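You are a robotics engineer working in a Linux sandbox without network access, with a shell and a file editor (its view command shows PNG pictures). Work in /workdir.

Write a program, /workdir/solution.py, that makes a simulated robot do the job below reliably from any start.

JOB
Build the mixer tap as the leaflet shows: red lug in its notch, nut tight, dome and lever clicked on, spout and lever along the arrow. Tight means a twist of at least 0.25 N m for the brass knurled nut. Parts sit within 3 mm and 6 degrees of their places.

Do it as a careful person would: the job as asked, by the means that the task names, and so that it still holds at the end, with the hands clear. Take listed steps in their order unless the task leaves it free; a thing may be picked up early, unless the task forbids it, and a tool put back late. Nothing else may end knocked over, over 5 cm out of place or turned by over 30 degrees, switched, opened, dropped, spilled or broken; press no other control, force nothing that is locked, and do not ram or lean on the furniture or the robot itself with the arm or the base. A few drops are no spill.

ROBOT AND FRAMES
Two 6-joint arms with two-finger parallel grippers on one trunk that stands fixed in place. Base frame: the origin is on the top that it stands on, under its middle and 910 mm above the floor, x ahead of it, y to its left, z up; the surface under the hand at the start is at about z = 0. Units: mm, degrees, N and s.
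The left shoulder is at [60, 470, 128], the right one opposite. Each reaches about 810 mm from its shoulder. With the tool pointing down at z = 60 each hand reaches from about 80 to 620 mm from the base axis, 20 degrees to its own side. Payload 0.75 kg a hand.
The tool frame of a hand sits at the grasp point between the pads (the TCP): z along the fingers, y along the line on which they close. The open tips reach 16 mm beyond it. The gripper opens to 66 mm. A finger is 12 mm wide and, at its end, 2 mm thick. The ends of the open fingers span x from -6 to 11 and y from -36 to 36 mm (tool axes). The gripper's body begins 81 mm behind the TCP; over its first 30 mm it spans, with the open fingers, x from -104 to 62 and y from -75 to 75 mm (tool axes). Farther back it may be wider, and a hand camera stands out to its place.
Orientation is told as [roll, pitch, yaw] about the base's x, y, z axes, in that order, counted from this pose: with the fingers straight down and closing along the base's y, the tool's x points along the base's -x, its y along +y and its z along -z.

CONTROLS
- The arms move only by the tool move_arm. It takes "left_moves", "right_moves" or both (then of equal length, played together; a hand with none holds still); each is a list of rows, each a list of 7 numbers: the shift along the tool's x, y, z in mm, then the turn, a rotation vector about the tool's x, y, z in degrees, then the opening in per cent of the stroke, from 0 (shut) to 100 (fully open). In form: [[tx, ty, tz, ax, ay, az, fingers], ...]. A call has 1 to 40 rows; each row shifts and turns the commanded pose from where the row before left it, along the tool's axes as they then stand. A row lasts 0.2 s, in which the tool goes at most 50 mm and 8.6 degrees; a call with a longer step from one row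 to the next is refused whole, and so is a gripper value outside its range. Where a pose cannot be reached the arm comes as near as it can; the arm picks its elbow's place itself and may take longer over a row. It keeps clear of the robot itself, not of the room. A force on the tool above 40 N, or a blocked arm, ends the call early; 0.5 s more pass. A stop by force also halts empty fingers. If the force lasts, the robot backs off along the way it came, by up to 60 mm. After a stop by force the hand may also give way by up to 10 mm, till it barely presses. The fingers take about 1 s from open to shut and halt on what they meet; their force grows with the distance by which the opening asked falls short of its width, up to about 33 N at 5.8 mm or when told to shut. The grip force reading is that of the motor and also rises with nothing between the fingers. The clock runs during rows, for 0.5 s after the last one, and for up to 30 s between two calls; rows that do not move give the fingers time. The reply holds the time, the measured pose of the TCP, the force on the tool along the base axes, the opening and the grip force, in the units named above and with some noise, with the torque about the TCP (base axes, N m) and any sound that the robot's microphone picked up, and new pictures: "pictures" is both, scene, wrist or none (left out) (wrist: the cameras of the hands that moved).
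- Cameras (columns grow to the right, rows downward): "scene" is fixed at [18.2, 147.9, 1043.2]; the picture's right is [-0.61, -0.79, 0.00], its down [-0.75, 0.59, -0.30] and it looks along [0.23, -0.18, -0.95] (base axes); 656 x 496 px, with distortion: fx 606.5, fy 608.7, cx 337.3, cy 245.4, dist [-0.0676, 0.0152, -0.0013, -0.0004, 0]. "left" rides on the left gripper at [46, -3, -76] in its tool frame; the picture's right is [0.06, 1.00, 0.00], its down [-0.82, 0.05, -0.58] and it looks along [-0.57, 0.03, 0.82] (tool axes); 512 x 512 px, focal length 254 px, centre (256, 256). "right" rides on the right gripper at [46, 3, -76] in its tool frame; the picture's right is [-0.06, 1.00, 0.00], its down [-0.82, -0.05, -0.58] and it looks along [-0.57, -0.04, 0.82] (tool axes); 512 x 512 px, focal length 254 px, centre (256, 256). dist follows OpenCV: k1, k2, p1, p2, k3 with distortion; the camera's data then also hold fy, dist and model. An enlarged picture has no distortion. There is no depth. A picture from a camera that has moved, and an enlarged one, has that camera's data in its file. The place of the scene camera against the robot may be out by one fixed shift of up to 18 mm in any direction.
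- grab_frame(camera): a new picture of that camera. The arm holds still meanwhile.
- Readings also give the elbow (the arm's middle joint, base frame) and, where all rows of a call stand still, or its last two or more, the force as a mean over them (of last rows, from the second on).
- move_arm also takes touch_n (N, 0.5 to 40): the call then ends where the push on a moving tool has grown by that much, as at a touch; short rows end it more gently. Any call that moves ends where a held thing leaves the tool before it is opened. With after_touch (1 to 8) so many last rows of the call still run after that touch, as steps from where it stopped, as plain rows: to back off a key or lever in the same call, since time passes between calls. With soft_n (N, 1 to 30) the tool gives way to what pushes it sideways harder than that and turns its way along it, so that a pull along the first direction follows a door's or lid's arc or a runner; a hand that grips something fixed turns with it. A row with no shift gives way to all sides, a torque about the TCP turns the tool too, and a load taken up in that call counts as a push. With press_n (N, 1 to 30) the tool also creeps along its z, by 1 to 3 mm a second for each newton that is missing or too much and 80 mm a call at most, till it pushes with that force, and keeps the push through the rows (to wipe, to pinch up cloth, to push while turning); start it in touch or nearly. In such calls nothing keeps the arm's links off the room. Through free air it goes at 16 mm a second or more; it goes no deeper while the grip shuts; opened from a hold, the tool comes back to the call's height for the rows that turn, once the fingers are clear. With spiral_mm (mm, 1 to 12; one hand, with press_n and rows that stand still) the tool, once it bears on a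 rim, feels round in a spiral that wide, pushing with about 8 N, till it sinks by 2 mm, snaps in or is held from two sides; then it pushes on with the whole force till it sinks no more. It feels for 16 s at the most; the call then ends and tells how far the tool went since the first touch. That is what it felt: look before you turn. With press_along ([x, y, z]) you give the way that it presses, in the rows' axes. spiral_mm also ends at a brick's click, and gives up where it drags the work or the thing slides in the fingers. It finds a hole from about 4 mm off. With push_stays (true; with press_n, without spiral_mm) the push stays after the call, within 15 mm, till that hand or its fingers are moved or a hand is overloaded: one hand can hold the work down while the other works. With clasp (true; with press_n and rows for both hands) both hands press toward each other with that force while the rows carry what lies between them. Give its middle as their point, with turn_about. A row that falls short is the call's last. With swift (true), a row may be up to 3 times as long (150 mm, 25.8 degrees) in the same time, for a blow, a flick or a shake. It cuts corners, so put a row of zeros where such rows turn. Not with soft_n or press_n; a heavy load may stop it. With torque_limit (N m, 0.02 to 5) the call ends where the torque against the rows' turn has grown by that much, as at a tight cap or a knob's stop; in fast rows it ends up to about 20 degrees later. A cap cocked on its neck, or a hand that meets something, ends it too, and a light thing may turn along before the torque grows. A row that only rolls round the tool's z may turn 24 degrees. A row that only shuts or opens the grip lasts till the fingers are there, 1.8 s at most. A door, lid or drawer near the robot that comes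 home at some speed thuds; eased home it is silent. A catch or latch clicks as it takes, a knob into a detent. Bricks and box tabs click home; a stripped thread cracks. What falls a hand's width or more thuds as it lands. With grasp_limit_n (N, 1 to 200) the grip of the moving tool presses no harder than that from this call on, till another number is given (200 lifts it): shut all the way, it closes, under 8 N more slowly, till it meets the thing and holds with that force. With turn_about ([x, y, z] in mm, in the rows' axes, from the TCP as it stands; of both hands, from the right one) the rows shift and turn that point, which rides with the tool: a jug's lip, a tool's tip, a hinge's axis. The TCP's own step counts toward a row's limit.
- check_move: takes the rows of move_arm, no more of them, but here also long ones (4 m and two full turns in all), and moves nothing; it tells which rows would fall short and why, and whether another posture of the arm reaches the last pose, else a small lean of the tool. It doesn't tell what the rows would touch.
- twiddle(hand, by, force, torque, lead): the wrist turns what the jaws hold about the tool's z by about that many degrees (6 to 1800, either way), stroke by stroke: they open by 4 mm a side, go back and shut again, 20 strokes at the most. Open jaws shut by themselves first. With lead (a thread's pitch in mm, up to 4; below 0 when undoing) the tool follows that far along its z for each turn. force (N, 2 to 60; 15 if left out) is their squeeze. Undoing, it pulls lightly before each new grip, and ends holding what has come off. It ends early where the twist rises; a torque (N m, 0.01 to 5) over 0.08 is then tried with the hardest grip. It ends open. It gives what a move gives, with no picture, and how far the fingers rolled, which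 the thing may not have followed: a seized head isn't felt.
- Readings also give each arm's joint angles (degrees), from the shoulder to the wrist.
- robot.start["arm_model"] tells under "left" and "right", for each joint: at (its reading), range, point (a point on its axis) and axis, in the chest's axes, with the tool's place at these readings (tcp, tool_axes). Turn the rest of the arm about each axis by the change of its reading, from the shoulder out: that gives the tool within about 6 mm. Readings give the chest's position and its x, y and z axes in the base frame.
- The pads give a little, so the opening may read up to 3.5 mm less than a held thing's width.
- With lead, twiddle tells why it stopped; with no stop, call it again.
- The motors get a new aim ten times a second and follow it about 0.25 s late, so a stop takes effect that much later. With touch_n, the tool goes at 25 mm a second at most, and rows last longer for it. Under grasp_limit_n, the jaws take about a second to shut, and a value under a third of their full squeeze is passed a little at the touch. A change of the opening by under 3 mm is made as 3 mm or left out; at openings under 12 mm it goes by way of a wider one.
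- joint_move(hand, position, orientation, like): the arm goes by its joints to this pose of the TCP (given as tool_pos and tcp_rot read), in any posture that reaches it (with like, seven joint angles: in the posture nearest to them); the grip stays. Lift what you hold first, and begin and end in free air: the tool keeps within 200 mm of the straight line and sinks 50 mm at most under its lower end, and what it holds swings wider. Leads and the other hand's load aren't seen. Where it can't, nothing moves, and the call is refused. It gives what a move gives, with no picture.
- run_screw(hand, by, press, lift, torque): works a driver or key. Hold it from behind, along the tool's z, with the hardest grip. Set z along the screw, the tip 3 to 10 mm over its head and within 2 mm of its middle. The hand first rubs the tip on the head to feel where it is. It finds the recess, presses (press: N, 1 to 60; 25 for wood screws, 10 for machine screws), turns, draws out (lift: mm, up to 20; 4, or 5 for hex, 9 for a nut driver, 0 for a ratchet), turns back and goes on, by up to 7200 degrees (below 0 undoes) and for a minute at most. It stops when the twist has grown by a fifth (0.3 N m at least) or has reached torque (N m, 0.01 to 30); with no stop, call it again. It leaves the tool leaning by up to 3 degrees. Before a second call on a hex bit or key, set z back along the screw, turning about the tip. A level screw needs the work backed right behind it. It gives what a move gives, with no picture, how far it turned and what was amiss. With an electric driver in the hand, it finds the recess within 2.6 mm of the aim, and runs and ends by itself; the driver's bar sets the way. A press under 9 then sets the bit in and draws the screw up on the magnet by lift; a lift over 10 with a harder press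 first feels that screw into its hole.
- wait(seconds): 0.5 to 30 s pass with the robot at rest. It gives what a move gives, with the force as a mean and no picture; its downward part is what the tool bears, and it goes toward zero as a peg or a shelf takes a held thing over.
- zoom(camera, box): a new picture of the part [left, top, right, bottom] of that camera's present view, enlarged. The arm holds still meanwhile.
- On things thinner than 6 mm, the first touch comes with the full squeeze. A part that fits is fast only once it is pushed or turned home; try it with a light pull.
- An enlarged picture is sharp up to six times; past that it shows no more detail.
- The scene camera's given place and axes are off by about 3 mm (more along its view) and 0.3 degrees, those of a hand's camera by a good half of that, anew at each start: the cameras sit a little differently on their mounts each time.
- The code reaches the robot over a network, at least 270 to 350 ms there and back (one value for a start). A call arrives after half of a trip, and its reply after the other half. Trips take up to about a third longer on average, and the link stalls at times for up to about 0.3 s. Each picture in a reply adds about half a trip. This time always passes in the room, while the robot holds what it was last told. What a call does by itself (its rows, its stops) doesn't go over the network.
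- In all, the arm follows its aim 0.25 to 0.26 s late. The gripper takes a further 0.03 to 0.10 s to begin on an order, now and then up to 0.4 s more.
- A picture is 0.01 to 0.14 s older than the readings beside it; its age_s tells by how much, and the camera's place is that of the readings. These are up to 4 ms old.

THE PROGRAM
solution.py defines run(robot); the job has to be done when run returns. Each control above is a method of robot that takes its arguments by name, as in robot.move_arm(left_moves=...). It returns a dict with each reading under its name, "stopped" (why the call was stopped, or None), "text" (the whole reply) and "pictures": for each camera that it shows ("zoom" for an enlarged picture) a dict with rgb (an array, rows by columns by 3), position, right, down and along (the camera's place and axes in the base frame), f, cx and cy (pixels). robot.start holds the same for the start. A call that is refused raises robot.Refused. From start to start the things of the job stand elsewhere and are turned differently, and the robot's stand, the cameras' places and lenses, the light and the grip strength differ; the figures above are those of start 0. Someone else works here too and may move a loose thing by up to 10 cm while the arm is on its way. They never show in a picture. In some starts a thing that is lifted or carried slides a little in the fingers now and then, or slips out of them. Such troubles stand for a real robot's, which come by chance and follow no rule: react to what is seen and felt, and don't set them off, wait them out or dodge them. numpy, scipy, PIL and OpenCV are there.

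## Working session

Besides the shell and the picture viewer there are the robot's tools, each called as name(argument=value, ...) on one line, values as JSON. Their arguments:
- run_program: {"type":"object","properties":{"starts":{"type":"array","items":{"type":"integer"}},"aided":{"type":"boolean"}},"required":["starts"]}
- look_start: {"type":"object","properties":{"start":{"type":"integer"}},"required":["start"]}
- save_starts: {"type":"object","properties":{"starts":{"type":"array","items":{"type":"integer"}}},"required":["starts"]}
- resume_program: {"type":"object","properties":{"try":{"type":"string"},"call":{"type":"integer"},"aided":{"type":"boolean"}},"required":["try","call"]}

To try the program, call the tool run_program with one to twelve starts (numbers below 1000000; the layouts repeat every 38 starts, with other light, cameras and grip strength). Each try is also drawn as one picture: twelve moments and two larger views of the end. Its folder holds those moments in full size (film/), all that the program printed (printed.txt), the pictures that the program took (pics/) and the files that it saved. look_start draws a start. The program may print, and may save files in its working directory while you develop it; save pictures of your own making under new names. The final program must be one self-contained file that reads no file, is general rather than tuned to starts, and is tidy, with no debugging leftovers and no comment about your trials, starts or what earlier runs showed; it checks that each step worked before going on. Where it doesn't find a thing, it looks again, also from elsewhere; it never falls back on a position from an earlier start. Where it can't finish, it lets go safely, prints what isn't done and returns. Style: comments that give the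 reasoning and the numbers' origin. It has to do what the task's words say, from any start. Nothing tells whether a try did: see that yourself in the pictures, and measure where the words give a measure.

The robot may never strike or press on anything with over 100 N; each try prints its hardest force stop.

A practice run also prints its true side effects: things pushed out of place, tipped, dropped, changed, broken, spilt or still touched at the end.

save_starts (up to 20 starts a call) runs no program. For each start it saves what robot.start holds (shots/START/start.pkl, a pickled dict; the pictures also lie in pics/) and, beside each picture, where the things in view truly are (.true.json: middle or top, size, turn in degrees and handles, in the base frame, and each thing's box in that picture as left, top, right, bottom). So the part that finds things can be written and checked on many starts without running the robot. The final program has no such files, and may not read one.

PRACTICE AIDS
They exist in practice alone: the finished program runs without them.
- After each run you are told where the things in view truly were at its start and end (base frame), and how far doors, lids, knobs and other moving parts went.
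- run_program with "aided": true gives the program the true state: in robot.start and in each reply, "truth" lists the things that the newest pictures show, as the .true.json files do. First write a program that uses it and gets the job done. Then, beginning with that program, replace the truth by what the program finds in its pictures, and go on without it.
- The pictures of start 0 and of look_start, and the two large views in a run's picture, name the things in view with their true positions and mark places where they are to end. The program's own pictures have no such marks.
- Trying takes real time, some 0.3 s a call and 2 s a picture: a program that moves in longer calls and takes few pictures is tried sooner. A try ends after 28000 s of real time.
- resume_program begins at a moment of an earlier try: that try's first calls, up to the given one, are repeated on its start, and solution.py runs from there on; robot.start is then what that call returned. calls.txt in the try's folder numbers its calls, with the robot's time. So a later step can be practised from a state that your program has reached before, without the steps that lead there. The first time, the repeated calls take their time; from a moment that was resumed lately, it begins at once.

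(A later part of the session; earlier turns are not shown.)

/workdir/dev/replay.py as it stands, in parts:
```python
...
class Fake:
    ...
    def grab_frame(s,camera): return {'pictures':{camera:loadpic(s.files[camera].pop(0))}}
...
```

View /workdir/runs/087_start1155/film.png

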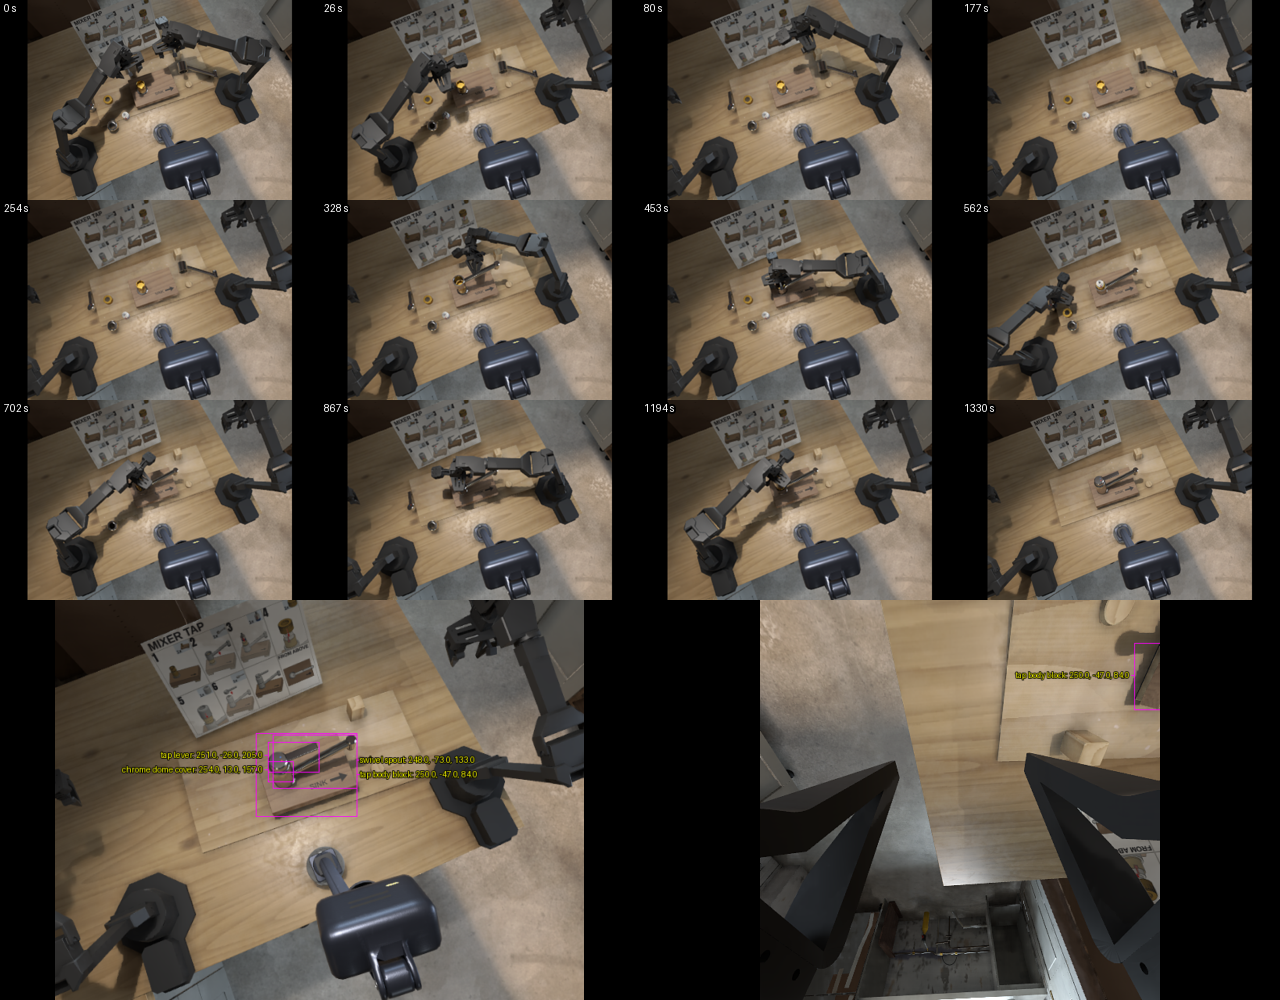

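```bash
cd /workdir && awk '$2>470 && $2<1150 {printf "%s:%s:%s ", $1,int($2),substr($4,1,1)}' runs/087_start1155/calls.txt; echo; cat > solution.py <<'E'
def run(robot):
    seen = {}
    for r in [robot.start] + [robot.grab_frame(camera=c) for c in ("scene", "left", "right")]:
        for t in r.get("truth", []):
            seen[str(t.get("name"))] = t
    for k, t in seen.items():
        if any(w in k for w in ("block", "cartridge", "nut")):
            print({a: b for a, b in t.items() if a not in ("box", "handles")})
E
cp solution.py dev/probe.py; sed -n 60,296p src/d_arm.py
```

```text
159:470:m 160:472:m 161:474:m 162:476:m 163:479:m 164:479:z 165:483:m 166:484:z 167:489:m 168:489:z 169:493:m 170:494:z 171:500:m 172:505:m 173:505:z 174:507:m 175:510:m 176:511:m 177:512:m 178:514:m 179:515:m 180:516:m 181:518:m 182:519:m 183:521:m 184:523:m 185:523:z 186:527:m 187:527:z 188:528:z 189:530:m 190:531:m 191:532:m 192:534:m 193:535:m 194:537:m 195:540:m 196:542:m 197:544:m 198:547:m 199:550:m 200:550:z 201:554:m 202:555:z 203:560:m 204:560:z 205:562:m 206:564:m 207:567:m 208:568:z 209:572:m 210:573:z 211:580:m 212:580:g 213:583:m 214:583:g 215:585:m 216:586:g 217:587:m 218:588:g 219:590:m 220:590:g 221:598:m 222:598:z 223:603:m 224:603:z 225:612:m 226:613:z 227:615:m 228:617:m 229:619:m 230:621:m 231:622:m 232:623:z 233:628:m 234:628:z 235:629:z 236:631:m 237:633:m 238:635:m 239:636:m 240:637:m 241:639:m 242:640:m 243:641:m 244:643:m 245:645:m 246:663:m 247:665:m 248:667:m 249:669:m 250:672:m 251:672:z 252:677:m 253:677:z 254:681:m 255:681:z 256:683:m 257:685:m 258:687:m 259:688:m 260:690:m 261:691:m 262:694:m 263:695:m 264:696:z 265:698:m 266:698:z 267:699:z 268:701:m 269:703:m 270:704:m 271:706:m 272:715:m 273:717:m 274:734:m 275:736:m 276:738:m 277:740:m 278:743:m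 279:744:z 280:748:m 281:748:z 282:752:m 283:752:z 284:754:m 285:757:m 286:758:m 287:761:m 288:761:z 289:763:m 290:764:z 291:764:z 292:766:m 293:768:m 294:769:m 295:770:m 296:773:m 297:774:m 298:775:m 299:777:m 300:778:m 301:779:m 302:781:m 303:782:m 304:783:m 305:785:m 306:794:m 307:796:m 308:813:m 309:816:m 310:818:m 311:820:m 312:823:m 313:823:z 314:827:m 315:828:z 316:835:m 317:841:m 318:841:z 319:843:m 320:845:m 321:847:m 322:849:m 323:851:m 324:853:m 325:854:z 326:856:m 327:856:z 328:857:z 329:859:m 330:860:m 331:862:m 332:864:m 333:865:m 334:866:m 335:868:m 336:869:m 337:870:m 338:871:m 339:873:m 340:875:m 341:877:m 342:894:m 343:896:m 344:898:m 345:900:m 346:903:m 347:903:z 348:908:m 349:908:z 350:915:m 351:921:m 352:921:z 353:923:m 354:925:m 355:926:m 356:928:m 357:930:m 358:931:m 359:933:m 360:940:m 361:948:m 362:956:m 363:963:m 364:965:m 365:970:m 366:976:m 367:976:z 368:978:m 369:979:m 370:981:m 371:989:m 372:997:m 373:1004:m 374:1012:m 375:1013:m 376:1019:m 377:1024:m 378:1024:z 379:1027:m 380:1038:m 381:1046:m 382:1053:m 383:1061:m 384:1062:m 385:1068:m 386:1073:m 387:1073:z 388:1075:m 389:1077:m 390:1085:m 391:1093:m 392:1100:m 393:1108:m 394:1110:m 395:1115:m 396:1120:m 397:1120:z 398:1122:m 399:1123:m 400:1125:m 401:1133:m 402:1136:m 403:1137:m 404:1138:m 405:1139:m 406:1141:m 407:1142:m 408:1143:m 409:1145:m 410:1146:m 411:1148:m 
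        ways = [np.r_[q, self.sense * bearing((-s * rest[2, 0], s * rest[1, 0])),
                      s * angle_between(rest[:, 0], X),
                      self.sense * bearing((s * rest[0, 2], s * rest[0, 1]))] for s in (1, -1)]
        if near is None:
            return ways[0]
        return min((near + wrap(way - near) for way in ways), key=lambda way: np.abs(way - near).sum())

    def margin(self, q):
        """Degrees to the nearest joint limit."""
        return -1.0 if q is None else min((q - self.limits[0]).min(), (self.limits[1] - q).min())


def steps_along(poses, speed, spin):
    """Shifts and turns, as move_arm takes them, that lead through the poses in straight lines."""
    steps = []
    for a, b in zip(poses, poses[1:]):
        way = untwist(inv(a) @ b)
        n = int(max(np.linalg.norm(way[:3]) / speed, np.linalg.norm(way[3:]) / spin)) + 1
        steps += [np.r_[carry(turn(way[3:], -k / n), way[:3]), way[3:]] / n for k in range(n)]
    return steps


def finger_edges(gap):
    """Outline of the fingers as the hand's camera sees it, in the tool's axes. The corners were
    triangulated from pictures at several openings."""
    wires = []
    for side in (1, -1):
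        back, nose, tip, heel, root = [(x, side * (gap / 2 + y), z) for x, y, z in (
            (19.5, 25.9, -39), (8.25, 1.9, 16), (8.25, 0, 15.9), (-1.5, 0, 15.8), (-27.5, 7.9, -55))]
        wires += [Wire([back, nose]), Wire([tip, heel], 2.0), Wire([heel, root])]
    return wires


class Trouble(Exception):
    """A step has gone wrong; it may be tried again."""


class Missing(Trouble):
    """The thing of this name is not where it should be."""

    def __str__(self):
        return f"the {self.args[0]} is not where it should be"


class Lost(Exception):
    """The job cannot go on."""


class Hand:
    """One arm with its gripper and camera. All poses are true ones: the joints' zero errors and
    the camera's seat, once measured, are applied to the readings and taken off the commands."""

    # A joint stays behind its command, by friction. These degrees are a good half of what small
    # moves show: the rest creeps away, and too much would make the corrections overshoot.
    DRAG = np.array([0.08, 0.38, 0.22, 0.05, 0.08, 0.05])

    def __init__(self, robot, name):
        self.robot, self.name = robot, name
        self.side = 1 if name == "left" else -1
        self.links = Linkage(robot.start["arm_model"][name], robot.start["chest position"][2] * Z)
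        self.park = self.links.solve(shift(300, 470 * self.side, 300) @ DOWN)
        self.zero = np.zeros(6)
        self.lag = np.zeros(6)
        self.opening = STROKE
        self.load = None  # name of the part in the fingers
        self.hold = None  # its pose in the tool's axes
        self.grasp = None  # how it was taken
        self.snaps = 0  # how many were heard so far
        self.barred = []  # poses that this arm has failed to get to
        self.read(robot.start)
        # The camera's place as the task gives it. A picture's stated pose is this one, carried by
        # the readings, plus a fixed error; so a picture also tells the readings of its moment.
        self.nominal = frame_zx((46.46, -2.78 * self.side, -76.1),
                                (-0.574, 0.0343 * self.side, 0.8181), (0.0597 * self.side, 0.9982, 0))
        self.mount = self.nominal
        stated = View(robot.start["pictures"][name]).pose
        carried = self.links.tool(self.q) @ self.nominal
        self.stated_error = carried[:3, 3] - stated[:3, 3], carried[:3, :3] @ stated[:3, :3].T

    def read(self, reply):
        self.reply = reply
        self.gap = reply[self.name + "_finger_gap"]
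        self.force = np.array(reply.get(self.name + "_mean force", reply[self.name + "_force"]))
        self.torque = np.array(reply[self.name + "_wrist_torque"])
        self.snaps += bool(re.search("heard:.*(snap|click)", reply["text"]))
        axes = Rotation.from_euler("xyz", reply[self.name + "_tcp_rot"], degrees=True).as_matrix()
        self.q = np.array(reply[self.name + "_joint angles"])[Linkage.MOVING]
        self._refine(frame(reply[self.name + "_tool_pos"], axes) @ DOWN)

    def _refine(self, pose):
        """The pose is read more finely than the joints (0.1 degree is 0.7 mm at arm's length)."""
        q = self.links.solve(pose, self.q)
        if q is not None and np.abs(q - self.q).max() < 2:
            self.q = q

    @property
    def joints(self):
        return self.q + self.zero

    @property
    def pose(self):
        return self.links.tool(self.joints)

    @property
    def swung(self):
        """Whether the held part leans so differently from the grasp that the planned room is no guide."""
        return angle_between(self.hold[:3, 2], self.grasp.tool[2, :3]) > 15

    def shuns(self, pose):
        """Whether this pose is close to one that has failed."""
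        return any(np.linalg.norm(untwist(inv(barred) @ pose) * [1, 1, 1, 2, 2, 1]) < 30 for barred in self.barred)

    def move(self, steps, **options):
        """Rows of shifts and turns, at the present opening. Gives the reason of a stop, or None."""
        rows = np.column_stack([steps, np.full(len(steps), 100 * self.opening / STROKE)])
        for part in np.array_split(rows, (len(rows) + 39) // 40):
            self.read(self.robot.move_arm(**{self.name + "_moves": part.tolist()}, **options))
            heard(self)  #DBG
            if self.reply["stopped"]:
                self.lag = np.zeros(6)
                return self.reply["stopped"]
            if "out of reach" in self.reply["text"]:  # the call has ended there; further rows would go astray
                break
        return None

    def follow(self, path, speed=35.0, spin=8.0, drag=DRAG, **options):
        """Go through these joint angles, speed mm and spin degrees a row at most. Each joint is
        told to go on by its drag. Gives True where a limit among the options ended the move."""
        here, lag, aims = self.q, self.lag, [self.q + self.lag]
        for q in path:
            way = q - self.zero - here
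            lag = np.where(np.abs(way) > 0.07, np.sign(way) * drag, lag)
            here = q - self.zero
            aims.append(here + lag)
        steps = steps_along([self.links.tool(q) for q in aims], speed, spin)
        stopped = self.move(steps + [np.zeros(6)], **options)
        if stopped and not (options and "asked" in stopped):
            raise Trouble(stopped)
        if not stopped:
            self.lag = np.clip(aims[-1] - self.q, -self.DRAG, self.DRAG)
        goal = self.links.tool(path[-1])
        if "out of reach" in self.reply["text"] and np.linalg.norm(untwist(inv(goal) @ self.pose)) > 6:
            self.barred.append(goal)
            raise Trouble("the robot keeps its arm from going there")
        return bool(stopped)

    def line(self, goal, speed=10.0, **options):
        """Go to a pose in a straight line."""
        path = straight(self.links, self.joints, goal, speed, speed / 3)
        if path is None:
            raise Trouble("a pose is out of reach")
        return self.follow(path, speed * 1.6, min(speed / 2, 8), **options)

    def settle(self, goal, within=1.0, point=(0, 0, 0)):
        """Correct by the readings until a point that rides with the tool is where the goal has
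        it. Height counts a third. The joints move in steps of up to 1 mm, so it may take tries.
        A force beyond the joints' friction means that something is in the way."""
        for _ in range(8):
            miss = np.r_[(carry(self.pose, point) - carry(goal, point)) * [1, 1, 0.33],
                         0.7 * rotvec(inv(goal) @ self.pose)]
            if np.linalg.norm(miss) < within or np.linalg.norm(self.force) > 20:
                break
            self.line(goal, 6.0)

    def rise(self, mm):
        """Straight up. A hand that has been pressing starts late, so the readings are checked.
        At the end of the arm's reach the shoulder makes a short rise, and the elbow bends a little."""
        goal = shift(z=mm) @ self.pose
        if mm <= 40 and straight(self.links, self.joints, goal, 8, 3) is None:
            lift = np.degrees(mm / max(np.hypot(*(goal[:3, 3] - self.links.shoulder)[:2]), 300))
            bend = max(self.links.crank + 22 - self.joints[2], 0)
            self.follow(swing(self.links, self.joints, self.joints + [0, -lift - bend / 2, bend, 0, 0, 0], 8))
        else:
            self.line(goal, 8)
            self.settle(goal, 2.5)

    def press(self, way, newtons, rows, turned=0.0, **options):
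        """Push along a direction of the base frame, turning by so many degrees about it."""
        along = self.links.tool(self.q)[:3, :3].T @ way
        self.move([np.r_[0, 0, 0, along * turned / rows]] * rows, press_n=float(newtons),
                  press_along=along.tolist(), **options)
        self.lag = np.zeros(6)

    def grip(self, opening):
        self.opening = opening
        if self.move(np.zeros((3, 6))):
            self.move(np.zeros((3, 6)))  # a stop by force halts the fingers, and takes the load off

    def look(self, points=None, border=6.0):
        """A picture; with points, an enlarged one that holds them and a border (mm) round them."""
        if points is None:
            return self.view(self.robot.grab_frame(camera=self.name)["pictures"][self.name])
        local = carry(inv(self.pose @ self.mount), points)
        local = np.vstack([local + border * way for way in (X, -X, Y, -Y, Z, -Z)])
        pixels = np.clip(256 + 254 * local[:, :2] / np.maximum(local[:, 2:], 20), 0, 512)
        half = int(np.clip(np.ptp(pixels, axis=0).max() / 2, 48, 256))
        u, v = np.clip((pixels.min(0) + pixels.max(0)) / 2, half, 512 - half).astype(int).tolist()
        box = [u - half, v - half, u + half, v + half]
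        return self.view(self.robot.zoom(camera=self.name, box=box)["pictures"]["zoom"])

    def view(self, picture):
        stated = View(picture).pose
        offset, axes = self.stated_error
        self._refine(frame(stated[:3, 3] + offset, axes @ stated[:3, :3]) @ inv(self.nominal))
        view = View(picture, self.pose @ self.mount)
        view.hand, view.q = self, self.q
        for side in (1, -1):
            # Each finger's outline, 2 mm generous, continued out of the picture.
            outline = [(x, side * (self.gap / 2 + y), z) for x, y, z in (
                (10, -2, 18), (21, 26, -37), (31, 26, -45), (31, 150, -45), (-60, 150, -70),
                (-60, 8, -70), (-28, 6, -55), (-3, -2, 17))]
            cv2.fillPoly(view.free, [view.project(carry(self.pose, outline)).astype(np.int32)], 0)
        return view


def straight(links, q, goal, speed, spin):
    """Joint angles along the straight line from the posture q to a pose, or None."""
    start = links.tool(q)
    way = untwist(inv(start) @ goal)
    n = int(max(np.linalg.norm(way[:3]) / speed, np.linalg.norm(way[3:]) / spin)) + 1
    path = [q]
    for k in range(1, n + 1):
        path.append(links.solve(start @ twist(way * k / n), path[-1]))
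        if links.margin(path[-1]) < 0:
            return None
    return path[1:]


def swing(links, q, goal, speed=28.0, spin=7.0):
    """Joint angles of an even move of all joints, in steps that fit into one row each."""
    poses = [links.tool(q + (goal - q) * k / 8) for k in range(9)]
    steps = np.array([untwist(inv(a) @ b) for a, b in zip(poses, poses[1:])])
    n = int(8.5 * max(np.linalg.norm(steps[:, :3], axis=1).max() / speed,
                      np.linalg.norm(steps[:, 3:], axis=1).max() / spin)) + 1
    return [q + (goal - q) * k / n for k in range(1, n + 1)]
```

```bash
cd /workdir && ls runs/087_start1155/pics | grep png | tr '\n' ' '; sed -n 1,30p dev/mont.py
```

```text
000_left.png 000_right.png 000_scene.png 006_left.png 008_left.png 011_left.png 013_left.png 016_left.png 019_left.png 021_left.png 024_left.png 027_left.png 031_right.png 034_right.png 036_right.png 039_right.png 041_right.png 044_right.png 046_right.png 049_right.png 051_right.png 054_zoom.png 056_zoom.png 060_zoom.png 063_zoom.png 066_zoom.png 068_zoom.png 071_zoom.png 073_zoom.png 077_zoom.png 079_zoom.png 083_zoom.png 085_zoom.png 089_zoom.png 096_zoom.png 099_zoom.png 101_zoom.png 102_zoom.png 112_zoom.png 114_zoom.png 116_zoom.png 147_zoom.png 149_zoom.png 151_zoom.png 153_zoom.png 156_zoom.png 193_zoom.png 195_zoom.png 197_zoom.png 199_zoom.png 203_zoom.png 215_zoom.png 217_zoom.png 218_zoom.png 231_zoom.png 233_zoom.png 235_zoom.png 240_zoom.png 242_zoom.png 244_left.png 246_left.png 248_left.png 250_left.png 252_left.png 255_zoom.png 257_zoom.png 259_zoom.png 265_zoom.png 267_zoom.png 268_zoom.png 286_zoom.png 288_zoom.png 290_zoom.png 299_zoom.png 301_zoom.png 302_zoom.png 316_zoom.png 318_zoom.png 320_zoom.png 325_zoom.png 327_zoom.png 328_zoom.png 352_zoom.png 354_zoom.png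 357_zoom.png 364_zoom.png 366_zoom.png 367_zoom.png 387_zoom.png 389_zoom.png 393_zoom.png 409_zoom.png 421_zoom.png 431_zoom.png 441_zoom.png 459_zoom.png 461_zoom.png 463_zoom.png 469_zoom.png 471_zoom.png 472_zoom.png 498_zoom.png 500_zoom.png 502_zoom.png 509_zoom.png 511_zoom.png 512_zoom.png 533_zoom.png 535_zoom.png import sys
from PIL import Image, ImageDraw
def mont(files,out,cols=3,size=None):
    ims=[Image.open(f).convert('RGB') for f in files]
    if size: ims=[i.resize((size,int(size*i.height/i.width)),Image.LANCZOS) for i in ims]
    w=max(i.width for i in ims);h=max(i.height for i in ims)
    W=Image.new('RGB',(w*min(cols,len(ims)),h*((len(ims)+cols-1)//cols)))
    for k,(i,f) in enumerate(zip(ims,files)):
        ImageDraw.Draw(i).text((3,3),f.split('/')[-1],fill=(0,255,0))
        W.paste(i,(w*(k%cols),h*(k//cols)))
    W.save(out)
if __name__=='__main__':
    mont(sys.argv[4:],sys.argv[1],int(sys.argv[2]),int(sys.argv[3]) or None)
```

resume_program(try="087_start1155", call=204, aided=true)

```text
start 1155: the program ran to its end; ended at 563 s after 3 calls; force stops 0; side effects: none; picture: runs/088_start1155/film.png
truly, at the start (base frame, mm): tap body block middle [248.0, -47.0, 84.0], turned -94.0 degrees; tap cartridge middle [163.0, 149.0, 42.0], turned -100.0 degrees; swivel spout middle [248.0, -325.0, 27.0], turned -103.0 degrees; brass knurled nut middle [288.0, 210.0, 23.0], turned 16.0 degrees; chrome dome cover middle [139.0, 230.0, 33.0], turned 15.0 degrees; tap lever middle [323.0, 306.0, 13.0], turned -11.0 degrees; tap parts board middle [288.0, -49.0, 40.0], turned -94.0 degrees; tap leaflet middle [606.0, 4.0, 133.0], turned -87.0 degrees
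truly, at the end (base frame, mm): tap body block middle [248.0, -46.0, 84.0], turned -94.0 degrees; tap cartridge middle [251.0, 13.0, 164.0], turned -93.0 degrees; swivel spout middle [247.0, -72.0, 133.0], turned -94.0 degrees; brass knurled nut middle [218.0, 236.0, 23.0], turned 7.0 degrees; chrome dome cover middle [139.0, 230.0, 32.0], turned 15.0 degrees; tap lever middle [323.0, 307.0, 13.0], turned -11.0 degrees; tap parts board middle [288.0, -49.0, 40.0], turned -94.0 degrees; tap leaflet middle [606.0, 4.0, 133.0], turned -87.0 degrees
{'name': 'tap body block', 'centre': [248.0, -46.0, 84.0], 'size': [240.0, 160.0, 150.0], 'yaw': -94.0, 'tilt': 0, 'foot_top_z': [9.0, 159.0]}
{'name': 'tap cartridge', 'centre': [251.0, 13.0, 164.0], 'size': [35.0, 38.0, 66.0], 'yaw': -93.0, 'tilt': 0, 'foot_top_z': [131.0, 197.0]}
{'name': 'brass knurled nut', 'centre': [218.0, 236.0, 23.0], 'size': [47.0, 47.0, 28.0], 'yaw': 7.0, 'tilt': 0, 'foot_top_z': [9.0, 37.0]}
```

resume_program(try="087_start1155", call=349, aided=true)

```text
start 1155: the program ran to its end; ended at 910 s after 3 calls; force stops 0; side effects: none; picture: runs/089_start1155/film.png
truly, at the start (base frame, mm): tap body block middle [248.0, -47.0, 84.0], turned -94.0 degrees; tap cartridge middle [163.0, 149.0, 42.0], turned -100.0 degrees; swivel spout middle [248.0, -325.0, 27.0], turned -103.0 degrees; brass knurled nut middle [288.0, 210.0, 23.0], turned 16.0 degrees; chrome dome cover middle [139.0, 230.0, 33.0], turned 15.0 degrees; tap lever middle [323.0, 306.0, 13.0], turned -11.0 degrees; tap parts board middle [288.0, -49.0, 40.0], turned -94.0 degrees; tap leaflet middle [606.0, 4.0, 133.0], turned -87.0 degrees
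truly, at the end (base frame, mm): tap body block middle [249.0, -46.0, 84.0], turned -94.0 degrees; tap cartridge middle [250.0, 14.0, 164.0], turned -97.0 degrees; swivel spout middle [247.0, -72.0, 133.0], turned -93.0 degrees; brass knurled nut middle [252.0, 14.0, 165.0], turned -9.0 degrees; chrome dome cover middle [139.0, 230.0, 32.0], turned 15.0 degrees; tap lever middle [323.0, 307.0, 13.0], turned -11.0 degrees; tap parts board middle [288.0, -49.0, 40.0], turned -94.0 degrees; tap leaflet middle [606.0, 4.0, 133.0], turned -87.0 degrees
{'name': 'tap body block', 'centre': [249.0, -46.0, 84.0], 'size': [240.0, 160.0, 150.0], 'yaw': -94.0, 'tilt': 0, 'foot_top_z': [9.0, 159.0]}
{'name': 'tap cartridge', 'centre': [250.0, 14.0, 164.0], 'size': [35.0, 38.0, 66.0], 'yaw': -97.0, 'tilt': 0, 'foot_top_z': [131.0, 197.0]}
{'name': 'brass knurled nut', 'centre': [252.0, 14.0, 165.0], 'size': [47.0, 47.0, 28.0], 'yaw': -9.0, 'tilt': 0, 'foot_top_z': [151.0, 179.0]}
```

resume_program(try="087_start1155", call=420, aided=true)

```text
start 1155: the program ran to its end; ended at 1171 s after 3 calls; force stops 0; side effects: none; picture: runs/090_start1155/film.png
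truly, at the start (base frame, mm): tap body block middle [248.0, -47.0, 84.0], turned -94.0 degrees; tap cartridge middle [163.0, 149.0, 42.0], turned -100.0 degrees; swivel spout middle [248.0, -325.0, 27.0], turned -103.0 degrees; brass knurled nut middle [288.0, 210.0, 23.0], turned 16.0 degrees; chrome dome cover middle [139.0, 230.0, 33.0], turned 15.0 degrees; tap lever middle [323.0, 306.0, 13.0], turned -11.0 degrees; tap parts board middle [288.0, -49.0, 40.0], turned -94.0 degrees; tap leaflet middle [606.0, 4.0, 133.0], turned -87.0 degrees
truly, at the end (base frame, mm): tap body block middle [250.0, -46.0, 84.0], turned -94.0 degrees; tap cartridge middle [252.0, 13.0, 164.0], turned -100.0 degrees; swivel spout middle [248.0, -72.0, 133.0], turned -94.0 degrees; brass knurled nut middle [254.0, 14.0, 161.0], turned 142.0 degrees; chrome dome cover middle [139.0, 230.0, 32.0], turned 15.0 degrees; tap lever middle [323.0, 308.0, 12.0], turned -10.0 degrees; tap parts board middle [288.0, -50.0, 40.0], turned -94.0 degrees
{'name': 'tap body block', 'centre': [250.0, -46.0, 84.0], 'size': [240.0, 160.0, 150.0], 'yaw': -94.0, 'tilt': 0, 'foot_top_z': [9.0, 159.0]}
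{'name': 'tap cartridge', 'centre': [252.0, 13.0, 164.0], 'size': [35.0, 38.0, 66.0], 'yaw': -100.0, 'tilt': 0, 'foot_top_z': [131.0, 197.0]}
{'name': 'brass knurled nut', 'centre': [254.0, 14.0, 161.0], 'size': [47.0, 47.0, 28.0], 'yaw': 142.0, 'tilt': 0, 'foot_top_z': [147.0, 175.0]}
```

```bash
cd /workdir && cp dev/final_v8.py solution.py && awk '$2>1130 {printf "%s:%s:%s ", $1,int($2),substr($4,1,1)}' runs/087_start1155/calls.txt; cd runs/087_start1155/pics && python3 /workdir/dev/mont.py /workdir/v/m1.png 5 300 233_zoom.png 235_zoom.png 267_zoom.png 286_zoom.png 288_zoom.png 290_zoom.png 302_zoom.png 316_zoom.png 318_zoom.png 328_zoom.png 352_zoom.png 354_zoom.png 367_zoom.png 387_zoom.png 389_zoom.png 409_zoom.png 441_zoom.png 459_zoom.png 461_zoom.png 502_zoom.png
```

```text
401:1133:m 402:1136:m 403:1137:m 404:1138:m 405:1139:m 406:1141:m 407:1142:m 408:1143:m 409:1145:m 410:1146:m 411:1148:m 412:1150:m 413:1155:m 414:1155:z 415:1159:m 416:1160:z 417:1164:m 418:1165:z 419:1167:m 420:1168:m 421:1171:m 422:1172:m 423:1174:m 424:1175:z 425:1180:m 426:1180:z 427:1181:z 428:1183:m 429:1185:m 430:1186:m 431:1188:m 432:1189:m 433:1191:m 434:1192:m 435:1193:m 436:1194:m 437:1196:m 438:1197:m 439:1202:m 440:1207:m 441:1210:m 442:1213:m 443:1223:m 444:1226:m 445:1228:m 446:1230:m 447:1232:m 448:1235:m 449:1236:m 450:1239:m 451:1242:m 452:1242:z 453:1246:m 454:1247:z 455:1252:m 456:1253:z 457:1255:m 458:1258:m 459:1260:m 460:1262:m 461:1263:m 462:1263:z 463:1269:m 464:1269:z 465:1270:z 466:1272:m 467:1273:m 468:1275:m 469:1276:m 470:1277:m 471:1278:m 472:1280:m 473:1281:m 474:1283:m 475:1284:m 476:1287:m 477:1289:m 478:1291:m 479:1293:m 480:1295:m 481:1297:m 482:1299:m 483:1301:m 484:1304:m 485:1306:m 486:1307:z 487:1311:m 488:1311:z 489:1321:m 490:1323:m 491:1329:m 
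```

```bash
cd /workdir && md5sum solution.py dev/final_v8.py
```

```text
e432a237b4304f6676bf75d4b9e18c8f  solution.py
e432a237b4304f6676bf75d4b9e18c8f  dev/final_v8.py
```

View /workdir/v/m1.png

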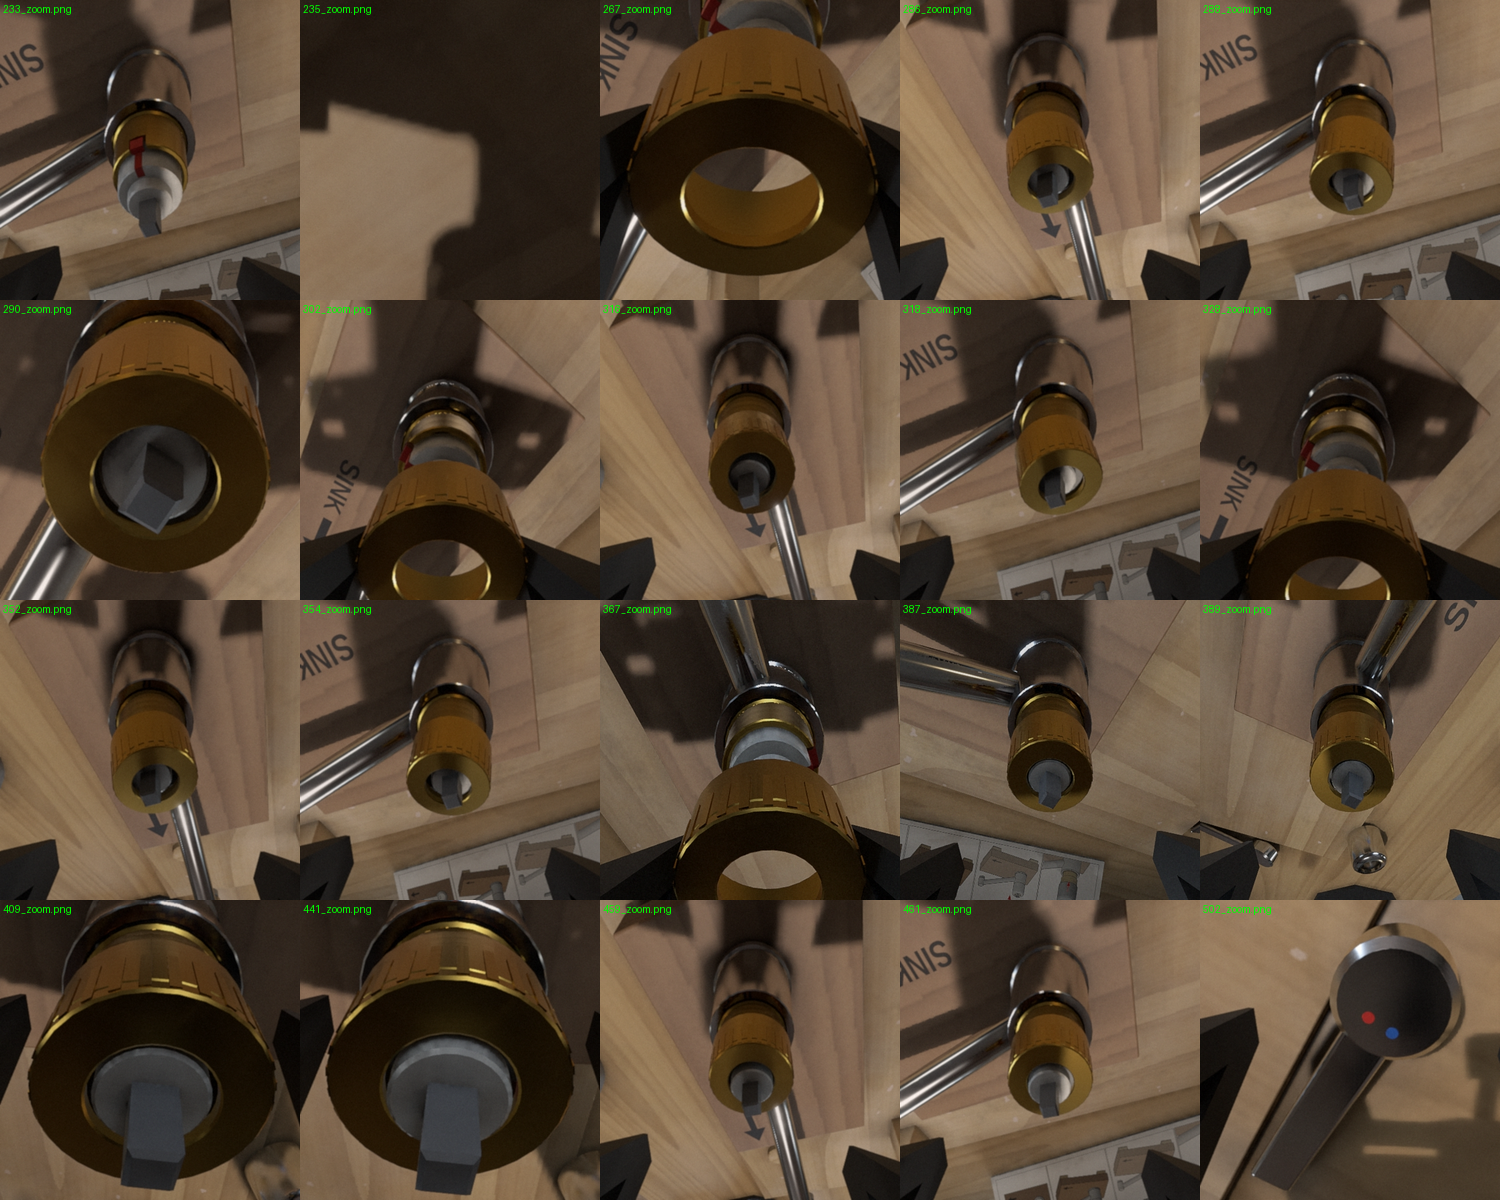

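run_program(starts=[1158,1159,1160,1161,1162,1163])

```text
start 1158: the program ran to its end; ended at 908 s after 338 calls; force stops 0; side effects: none; picture: runs/091_start1158/film.png
truly, at the start (base frame, mm): tap body block middle [208.0, -57.0, 84.0], turned -139.0 degrees; tap cartridge middle [143.0, 357.0, 33.0], turned 178.0 degrees; swivel spout middle [260.0, -262.0, 30.0], turned 88.0 degrees; brass knurled nut middle [265.0, 335.0, 20.0], turned 74.0 degrees; chrome dome cover middle [296.0, 171.0, 36.0], turned -97.0 degrees; tap lever middle [427.0, 308.0, 15.0], turned -28.0 degrees; tap parts board middle [266.0, -22.0, 40.0], turned -97.0 degrees; tap leaflet middle [599.0, -57.0, 133.0], turned -92.0 degrees
truly, at the end (base frame, mm): tap body block middle [210.0, -55.0, 84.0], turned -139.0 degrees; tap cartridge middle [254.0, -13.0, 164.0], turned -138.0 degrees; swivel spout middle [190.0, -71.0, 133.0], turned -140.0 degrees; brass knurled nut middle [255.0, -15.0, 161.0], turned -73.0 degrees; chrome dome cover middle [255.0, -15.0, 157.0], turned -109.0 degrees; tap lever middle [227.0, -40.0, 205.0], turned -138.0 degrees
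Trying again: the cartridge is not where it should be.
The nut is tight at 0.52 N m.
The tap is built.

start 1159: the program ran to its end; ended at 988 s after 363 calls; force stops 0; side effects: none; picture: runs/091_start1159/film.png
truly, at the start (base frame, mm): tap body block middle [209.0, 8.0, 84.0], turned 99.0 degrees; tap cartridge middle [167.0, 293.0, 42.0], turned -89.0 degrees; swivel spout middle [301.0, -172.0, 67.0], turned 1.0 degrees; brass knurled nut middle [206.0, 375.0, 21.0], turned 10.0 degrees; chrome dome cover middle [210.0, 206.0, 36.0], turned -9.0 degrees; tap lever middle [440.0, 337.0, 28.0], turned -32.0 degrees; tap parts board middle [293.0, 28.0, 40.0], turned -89.0 degrees; tap leaflet middle [592.0, -66.0, 133.0], turned -80.0 degrees
truly, at the end (base frame, mm): tap body block middle [210.0, 7.0, 84.0], turned 99.0 degrees; tap cartridge middle [222.0, -52.0, 164.0], turned 98.0 degrees; swivel spout middle [205.0, 32.0, 133.0], turned 100.0 degrees; brass knurled nut middle [220.0, -52.0, 161.0], turned -12.0 degrees; chrome dome cover middle [220.0, -52.0, 157.0], turned 0.0 degrees; tap lever middle [213.0, -15.0, 205.0], turned 101.0 degrees
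Trying again: stopped in row 16 (left hand): the held thing left the tool; the commanded pose is now the measured one.
The nut is not in the fingers.
The nut is tight at 0.54 N m.
Trying again: the dome is not where it should be.
The tap is built.

start 1160: the program ran to its end; ended at 1340 s after 523 calls; force stops 0; side effects: none; picture: runs/091_start1160/film.png
truly, at the start (base frame, mm): tap body block middle [244.0, -78.0, 84.0], turned -25.0 degrees; tap cartridge middle [142.0, 128.0, 42.0], turned 135.0 degrees; swivel spout middle [290.0, -338.0, 25.0], turned -50.0 degrees; brass knurled nut middle [274.0, 362.0, 14.0], turned 69.0 degrees; chrome dome cover middle [280.0, 152.0, 36.0], turned -92.0 degrees; tap lever middle [391.0, 364.0, 19.0], turned 173.0 degrees; tap leaflet middle [584.0, -124.0, 133.0], turned -84.0 degrees; tap parts board middle [268.0, -43.0, 40.0], turned -92.0 degrees
truly, at the end (base frame, mm): tap body block middle [244.0, -73.0, 84.0], turned -27.0 degrees; swivel spout middle [266.0, -85.0, 133.0], turned -27.0 degrees; chrome dome cover middle [190.0, -46.0, 157.0], turned -105.0 degrees; tap lever middle [224.0, -64.0, 205.0], turned -29.0 degrees
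Trying again: the spout is not where it should be.
The spout is not in the fingers.
Trying again: stopped in row 14 (left hand): the held thing left the tool; the commanded pose is now the measured one.
The nut is not in the fingers.
The nut is tight at 0.56 N m.
Trying again: stopped in row 9 (left hand): the held thing left the tool; the commanded pose is now the measured one.
The lever is not in the fingers.
Trying again: stopped in row 6 (left hand): the held thing left the tool; the commanded pose is now the measured one.
The lever is not in the fingers.
The tap is built.

start 1161: the program ran to its end; ended at 927 s after 352 calls; force stops 0; side effects: none; picture: runs/091_start1161/film.png
truly, at the start (base frame, mm): tap body block middle [246.0, -13.0, 84.0], turned -89.0 degrees; tap cartridge middle [188.0, 145.0, 42.0], turned -91.0 degrees; swivel spout middle [326.0, -229.0, 30.0], turned 89.0 degrees; brass knurled nut middle [220.0, 347.0, 19.0], turned 98.0 degrees; chrome dome cover middle [142.0, 261.0, 36.0], turned -180.0 degrees; tap lever middle [384.0, 366.0, 12.0], turned 127.0 degrees; tap parts board middle [286.0, -13.0, 40.0], turned -89.0 degrees; tap leaflet middle [594.0, -21.0, 133.0], turned -81.0 degrees
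truly, at the end (base frame, mm): tap body block middle [247.0, -17.0, 84.0], turned -90.0 degrees; tap cartridge middle [245.0, 43.0, 164.0], turned -90.0 degrees; swivel spout middle [245.0, -43.0, 133.0], turned -91.0 degrees; brass knurled nut middle [247.0, 43.0, 161.0], turned 72.0 degrees; chrome dome cover middle [247.0, 43.0, 157.0], turned -171.0 degrees; tap lever middle [247.0, 4.0, 205.0], turned -90.0 degrees
The nut has slid in the fingers; taking it afresh.
The nut is tight at 0.58 N m.
The tap is built.

start 1162: the program ran to its end; ended at 1057 s after 383 calls; force stops 0; side effects: none; picture: runs/091_start1162/film.png
truly, at the start (base frame, mm): tap body block middle [190.0, 35.0, 84.0], turned 8.0 degrees; tap cartridge middle [84.0, 210.0, 18.0], turned 84.0 degrees; swivel spout middle [209.0, -270.0, 25.0], turned 101.0 degrees; brass knurled nut middle [356.0, 352.0, 19.0], turned 0.0 degrees; chrome dome cover middle [289.0, 195.0, 36.0], turned -98.0 degrees; tap lever middle [228.0, 328.0, 28.0], turned 48.0 degrees; tap parts board middle [256.0, 3.0, 40.0], turned -98.0 degrees; tap leaflet middle [609.0, 24.0, 133.0], turned -102.0 degrees
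truly, at the end (base frame, mm): tap body block middle [184.0, 38.0, 84.0], turned 4.0 degrees; tap cartridge middle [124.0, 32.0, 164.0], turned 3.0 degrees; swivel spout middle [209.0, 42.0, 133.0], turned 6.0 degrees; brass knurled nut middle [124.0, 34.0, 161.0], turned 121.0 degrees; chrome dome cover middle [124.0, 34.0, 157.0], turned -162.0 degrees; tap lever middle [162.0, 37.0, 205.0], turned 5.0 degrees
The nut is tight at 0.50 N m.
The tap is built.

start 1163: the program ran to its end; ended at 2668 s after 943 calls; force stops 0; side effects: tap lever was dropped, not set down; tap spout was dropped, not set down; picture: runs/091_start1163/film.png
truly, at the start (base frame, mm): tap body block middle [292.0, -2.0, 84.0], turned -176.0 degrees; tap cartridge middle [167.0, 163.0, 42.0], turned -90.0 degrees; swivel spout middle [296.0, -246.0, 30.0], turned 74.0 degrees; brass knurled nut middle [288.0, 287.0, 23.0], turned 59.0 degrees; chrome dome cover middle [251.0, 153.0, 36.0], turned 126.0 degrees; tap lever middle [393.0, 213.0, 28.0], turned -93.0 degrees; tap parts board middle [308.0, 2.0, 40.0], turned -90.0 degrees; tap leaflet middle [596.0, 54.0, 133.0], turned -96.0 degrees
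truly, at the end (base frame, mm): tap body block middle [292.0, -25.0, 84.0], turned 174.0 degrees; tap cartridge middle [352.0, -30.0, 164.0], turned 174.0 degrees; swivel spout middle [266.0, -23.0, 133.0], turned 175.0 degrees; brass knurled nut middle [351.0, -31.0, 161.0], turned -101.0 degrees; chrome dome cover middle [351.0, -31.0, 157.0], turned 105.0 degrees; tap lever middle [314.0, -28.0, 205.0], turned 175.0 degrees
Trying again: stopped in row 21 (right hand): the held thing left the tool; the commanded pose is now the measured one.
The spout is not in the fingers.
Trying again: stopped in row 9 (right hand): the held thing left the tool; the commanded pose is now the measured one.
The spout is not in the fingers.
Trying again: stopped in row 8 (right hand): the held thing left the tool; the commanded pose is now the measured one.
The spout is not in the fingers.
The nut is tight at 0.54 N m.
Trying again: neither hand can take the lever.
Trying again: neither hand can take the lever.
The tap is built.
```

```bash
cd /workdir && md5sum solution.py dev/final_v8.py && sed -n 1,22p solution.py && grep -n -i "start [0-9]\|layout\|trial\|earlier run\|debug" solution.py
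```

```text
e432a237b4304f6676bf75d4b9e18c8f  solution.py
e432a237b4304f6676bf75d4b9e18c8f  dev/final_v8.py
"""Builds the mixer tap: spout, cartridge, nut, dome and lever, in the leaflet's order.

Everything is found with the hand cameras, by fitting the edges of measured shapes to pictures.
The block, seen from several sides, first tells each arm's errors. Each part is then seen again in
the fingers and over the tap, lowered with a light push, and made fast: pushed until it clicks, or
turned until the twist is there. A look after every step decides on the next one.
"""
import copy
import itertools
import re
from collections import namedtuple
from contextlib import suppress

import cv2
import numpy as np
from scipy.optimize import least_squares
from scipy.spatial.distance import cdist
from scipy.spatial.transform import Rotation

# ---------------------------------------------------------------------------------------------
# Poses: 4 x 4 matrices, millimetres and degrees
# ---------------------------------------------------------------------------------------------
421:        trials = random.multivariate_normal(np.zeros(6), np.linalg.inv(loose),
423:        trials[0] = 0
426:            miss = offset - (trials @ moves.T)[..., None]
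431:            push = (trust * (like * miss).sum(-1)) @ moves + (pull - trials) @ firm
433:                     - 0.5 * (((trials - pull) @ firm) * (trials - pull)).sum(1))
434:            trials = trials + np.linalg.solve(normal, push[..., None])[..., 0]
436:        pose = pose @ twist(trials[best])
```

```bash
cd /workdir && ls runs/091_start1163/film; ls runs/091_start1163/pics | grep png | wc -l; awk '{printf "%s:%s:%s ", $1,int($2),substr($4,1,1)}' runs/091_start1163/calls.txt | tr ' ' '\n' | awk 'NR>60 && NR<420' | tr '\n' ' '
```

```text
00_0s.png
01_59s.png
02_178s.png
03_285s.png
04_420s.png
05_651s.png
06_898s.png
07_1395s.png
08_1633s.png
09_1909s.png
10_2379s.png
11_2668s.png
242
61:241:m 62:248:m 63:248:z 64:250:m 65:252:m 66:254:m 67:256:m 68:257:m 69:257:z 70:263:m 71:269:m 72:271:m 73:273:m 74:280:m 75:280:g 76:282:m 77:282:g 78:284:m 79:285:g 80:286:m 81:287:g 82:289:m 83:289:g 84:303:m 85:303:z 86:308:m 87:308:z 88:326:m 89:326:z 90:328:m 91:330:m 92:331:m 93:333:m 94:334:m 95:336:m 96:338:m 97:340:m 98:343:m 99:348:m 100:348:g 101:350:m 102:350:g 103:353:m 104:353:g 105:355:m 106:355:g 107:357:m 108:357:g 109:374:m 110:375:z 111:379:m 112:380:z 113:399:m 114:399:z 115:401:m 116:403:m 117:404:m 118:406:m 119:408:m 120:411:m 121:413:m 122:418:m 123:418:g 124:420:m 125:420:g 126:423:m 127:423:g 128:425:m 129:425:g 130:427:m 131:428:g 132:447:m 133:447:z 134:451:m 135:451:z 136:468:m 137:468:z 138:470:m 139:473:m 140:474:m 141:476:m 142:478:m 143:479:m 144:479:z 145:486:m 146:489:m 147:490:m 148:492:m 149:494:m 150:496:m 151:500:m 152:501:z 153:505:m 154:505:z 155:512:m 156:512:z 157:514:m 158:517:m 159:518:m 160:519:m 161:521:m 162:523:m 163:524:m 164:524:z 165:533:m 166:534:z 167:536:m 168:536:z 169:537:z 170:538:m 171:540:m 172:541:m 173:542:m 174:544:m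 175:545:m 176:547:m 177:547:z 178:550:m 179:550:z 180:552:m 181:555:m 182:558:m 183:565:m 184:565:z 185:569:m 186:569:z 187:574:m 188:574:z 189:578:m 190:578:z 191:583:m 192:589:m 193:590:z 194:591:m 195:593:m 196:594:m 197:597:m 198:598:m 199:600:m 200:602:m 201:603:m 202:605:m 203:611:m 204:613:m 205:614:m 206:615:m 207:616:m 208:617:m 209:619:m 210:620:m 211:621:m 212:626:m 213:628:m 214:630:m 215:632:m 216:634:m 217:636:m 218:638:m 219:640:m 220:642:m 221:644:m 222:646:m 223:647:z 224:650:m 225:651:z 226:655:m 227:655:z 228:659:m 229:659:z 230:664:m 231:664:z 232:666:m 233:667:m 234:670:m 235:672:m 236:674:m 237:675:m 238:675:z 239:681:m 240:682:z 241:682:z 242:684:m 243:685:m 244:686:m 245:688:m 246:689:m 247:690:m 248:691:m 249:693:m 250:696:m 251:698:m 252:700:m 253:703:m 254:705:m 255:705:z 256:709:m 257:710:z 258:715:m 259:715:z 260:717:m 261:718:m 262:719:m 263:722:m 264:723:m 265:725:m 266:727:m 267:728:m 268:728:z 269:735:m 270:735:z 271:736:z 272:737:m 273:739:m 274:741:m 275:743:m 276:744:m 277:746:m 278:763:m 279:765:m 280:768:m 281:770:m 282:775:m 283:775:z 284:780:m 285:780:z 286:787:m 287:792:m 288:792:z 289:794:m 290:796:m 291:797:m 292:800:m 293:801:m 294:802:m 295:803:m 296:805:m 297:806:m 298:807:m 299:808:m 300:810:m 301:819:m 302:828:m 303:830:m 304:835:m 305:835:z 306:837:m 307:838:m 308:839:m 309:841:m 310:842:m 311:852:m 312:858:m 313:860:m 314:865:m 315:865:z 316:867:m 317:868:m 318:870:m 319:880:m 320:886:m 321:888:m 322:893:m 323:893:z 324:895:m 325:896:m 326:897:m 327:899:m 328:901:m 329:911:m 330:917:m 331:919:m 332:924:m 333:924:z 334:926:m 335:927:m 336:929:m 337:931:m 338:942:m 339:951:m 340:952:m 341:957:m 342:958:z 343:959:m 344:960:m 345:962:m 346:972:m 347:979:m 348:980:m 349:985:m 350:986:z 351:987:m 352:988:m 353:989:m 354:991:m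 355:999:m 356:1005:m 357:1007:m 358:1012:m 359:1012:z 360:1014:m 361:1015:m 362:1017:m 363:1028:m 364:1034:m 365:1036:m 366:1041:m 367:1041:z 368:1044:m 369:1045:m 370:1047:m 371:1048:m 372:1049:m 373:1050:m 374:1052:m 375:1053:m 376:1054:m 377:1055:m 378:1057:m 379:1059:m 380:1064:m 381:1065:z 382:1069:m 383:1069:z 384:1074:m 385:1074:z 386:1076:m 387:1077:m 388:1079:m 389:1080:m 390:1081:m 391:1084:m 392:1085:m 393:1087:m 394:1088:m 395:1090:m 396:1092:m 397:1093:m 398:1094:z 399:1098:m 400:1099:z 401:1099:z 402:1101:m 403:1102:m 404:1103:m 405:1105:m 406:1106:m 407:1108:m 408:1109:m 409:1110:m 410:1112:m 411:1113:m 412:1114:m 413:1115:m 414:1116:m 415:1118:m 416:1122:m 417:1124:m 418:1126:m 419:1129:m 
```

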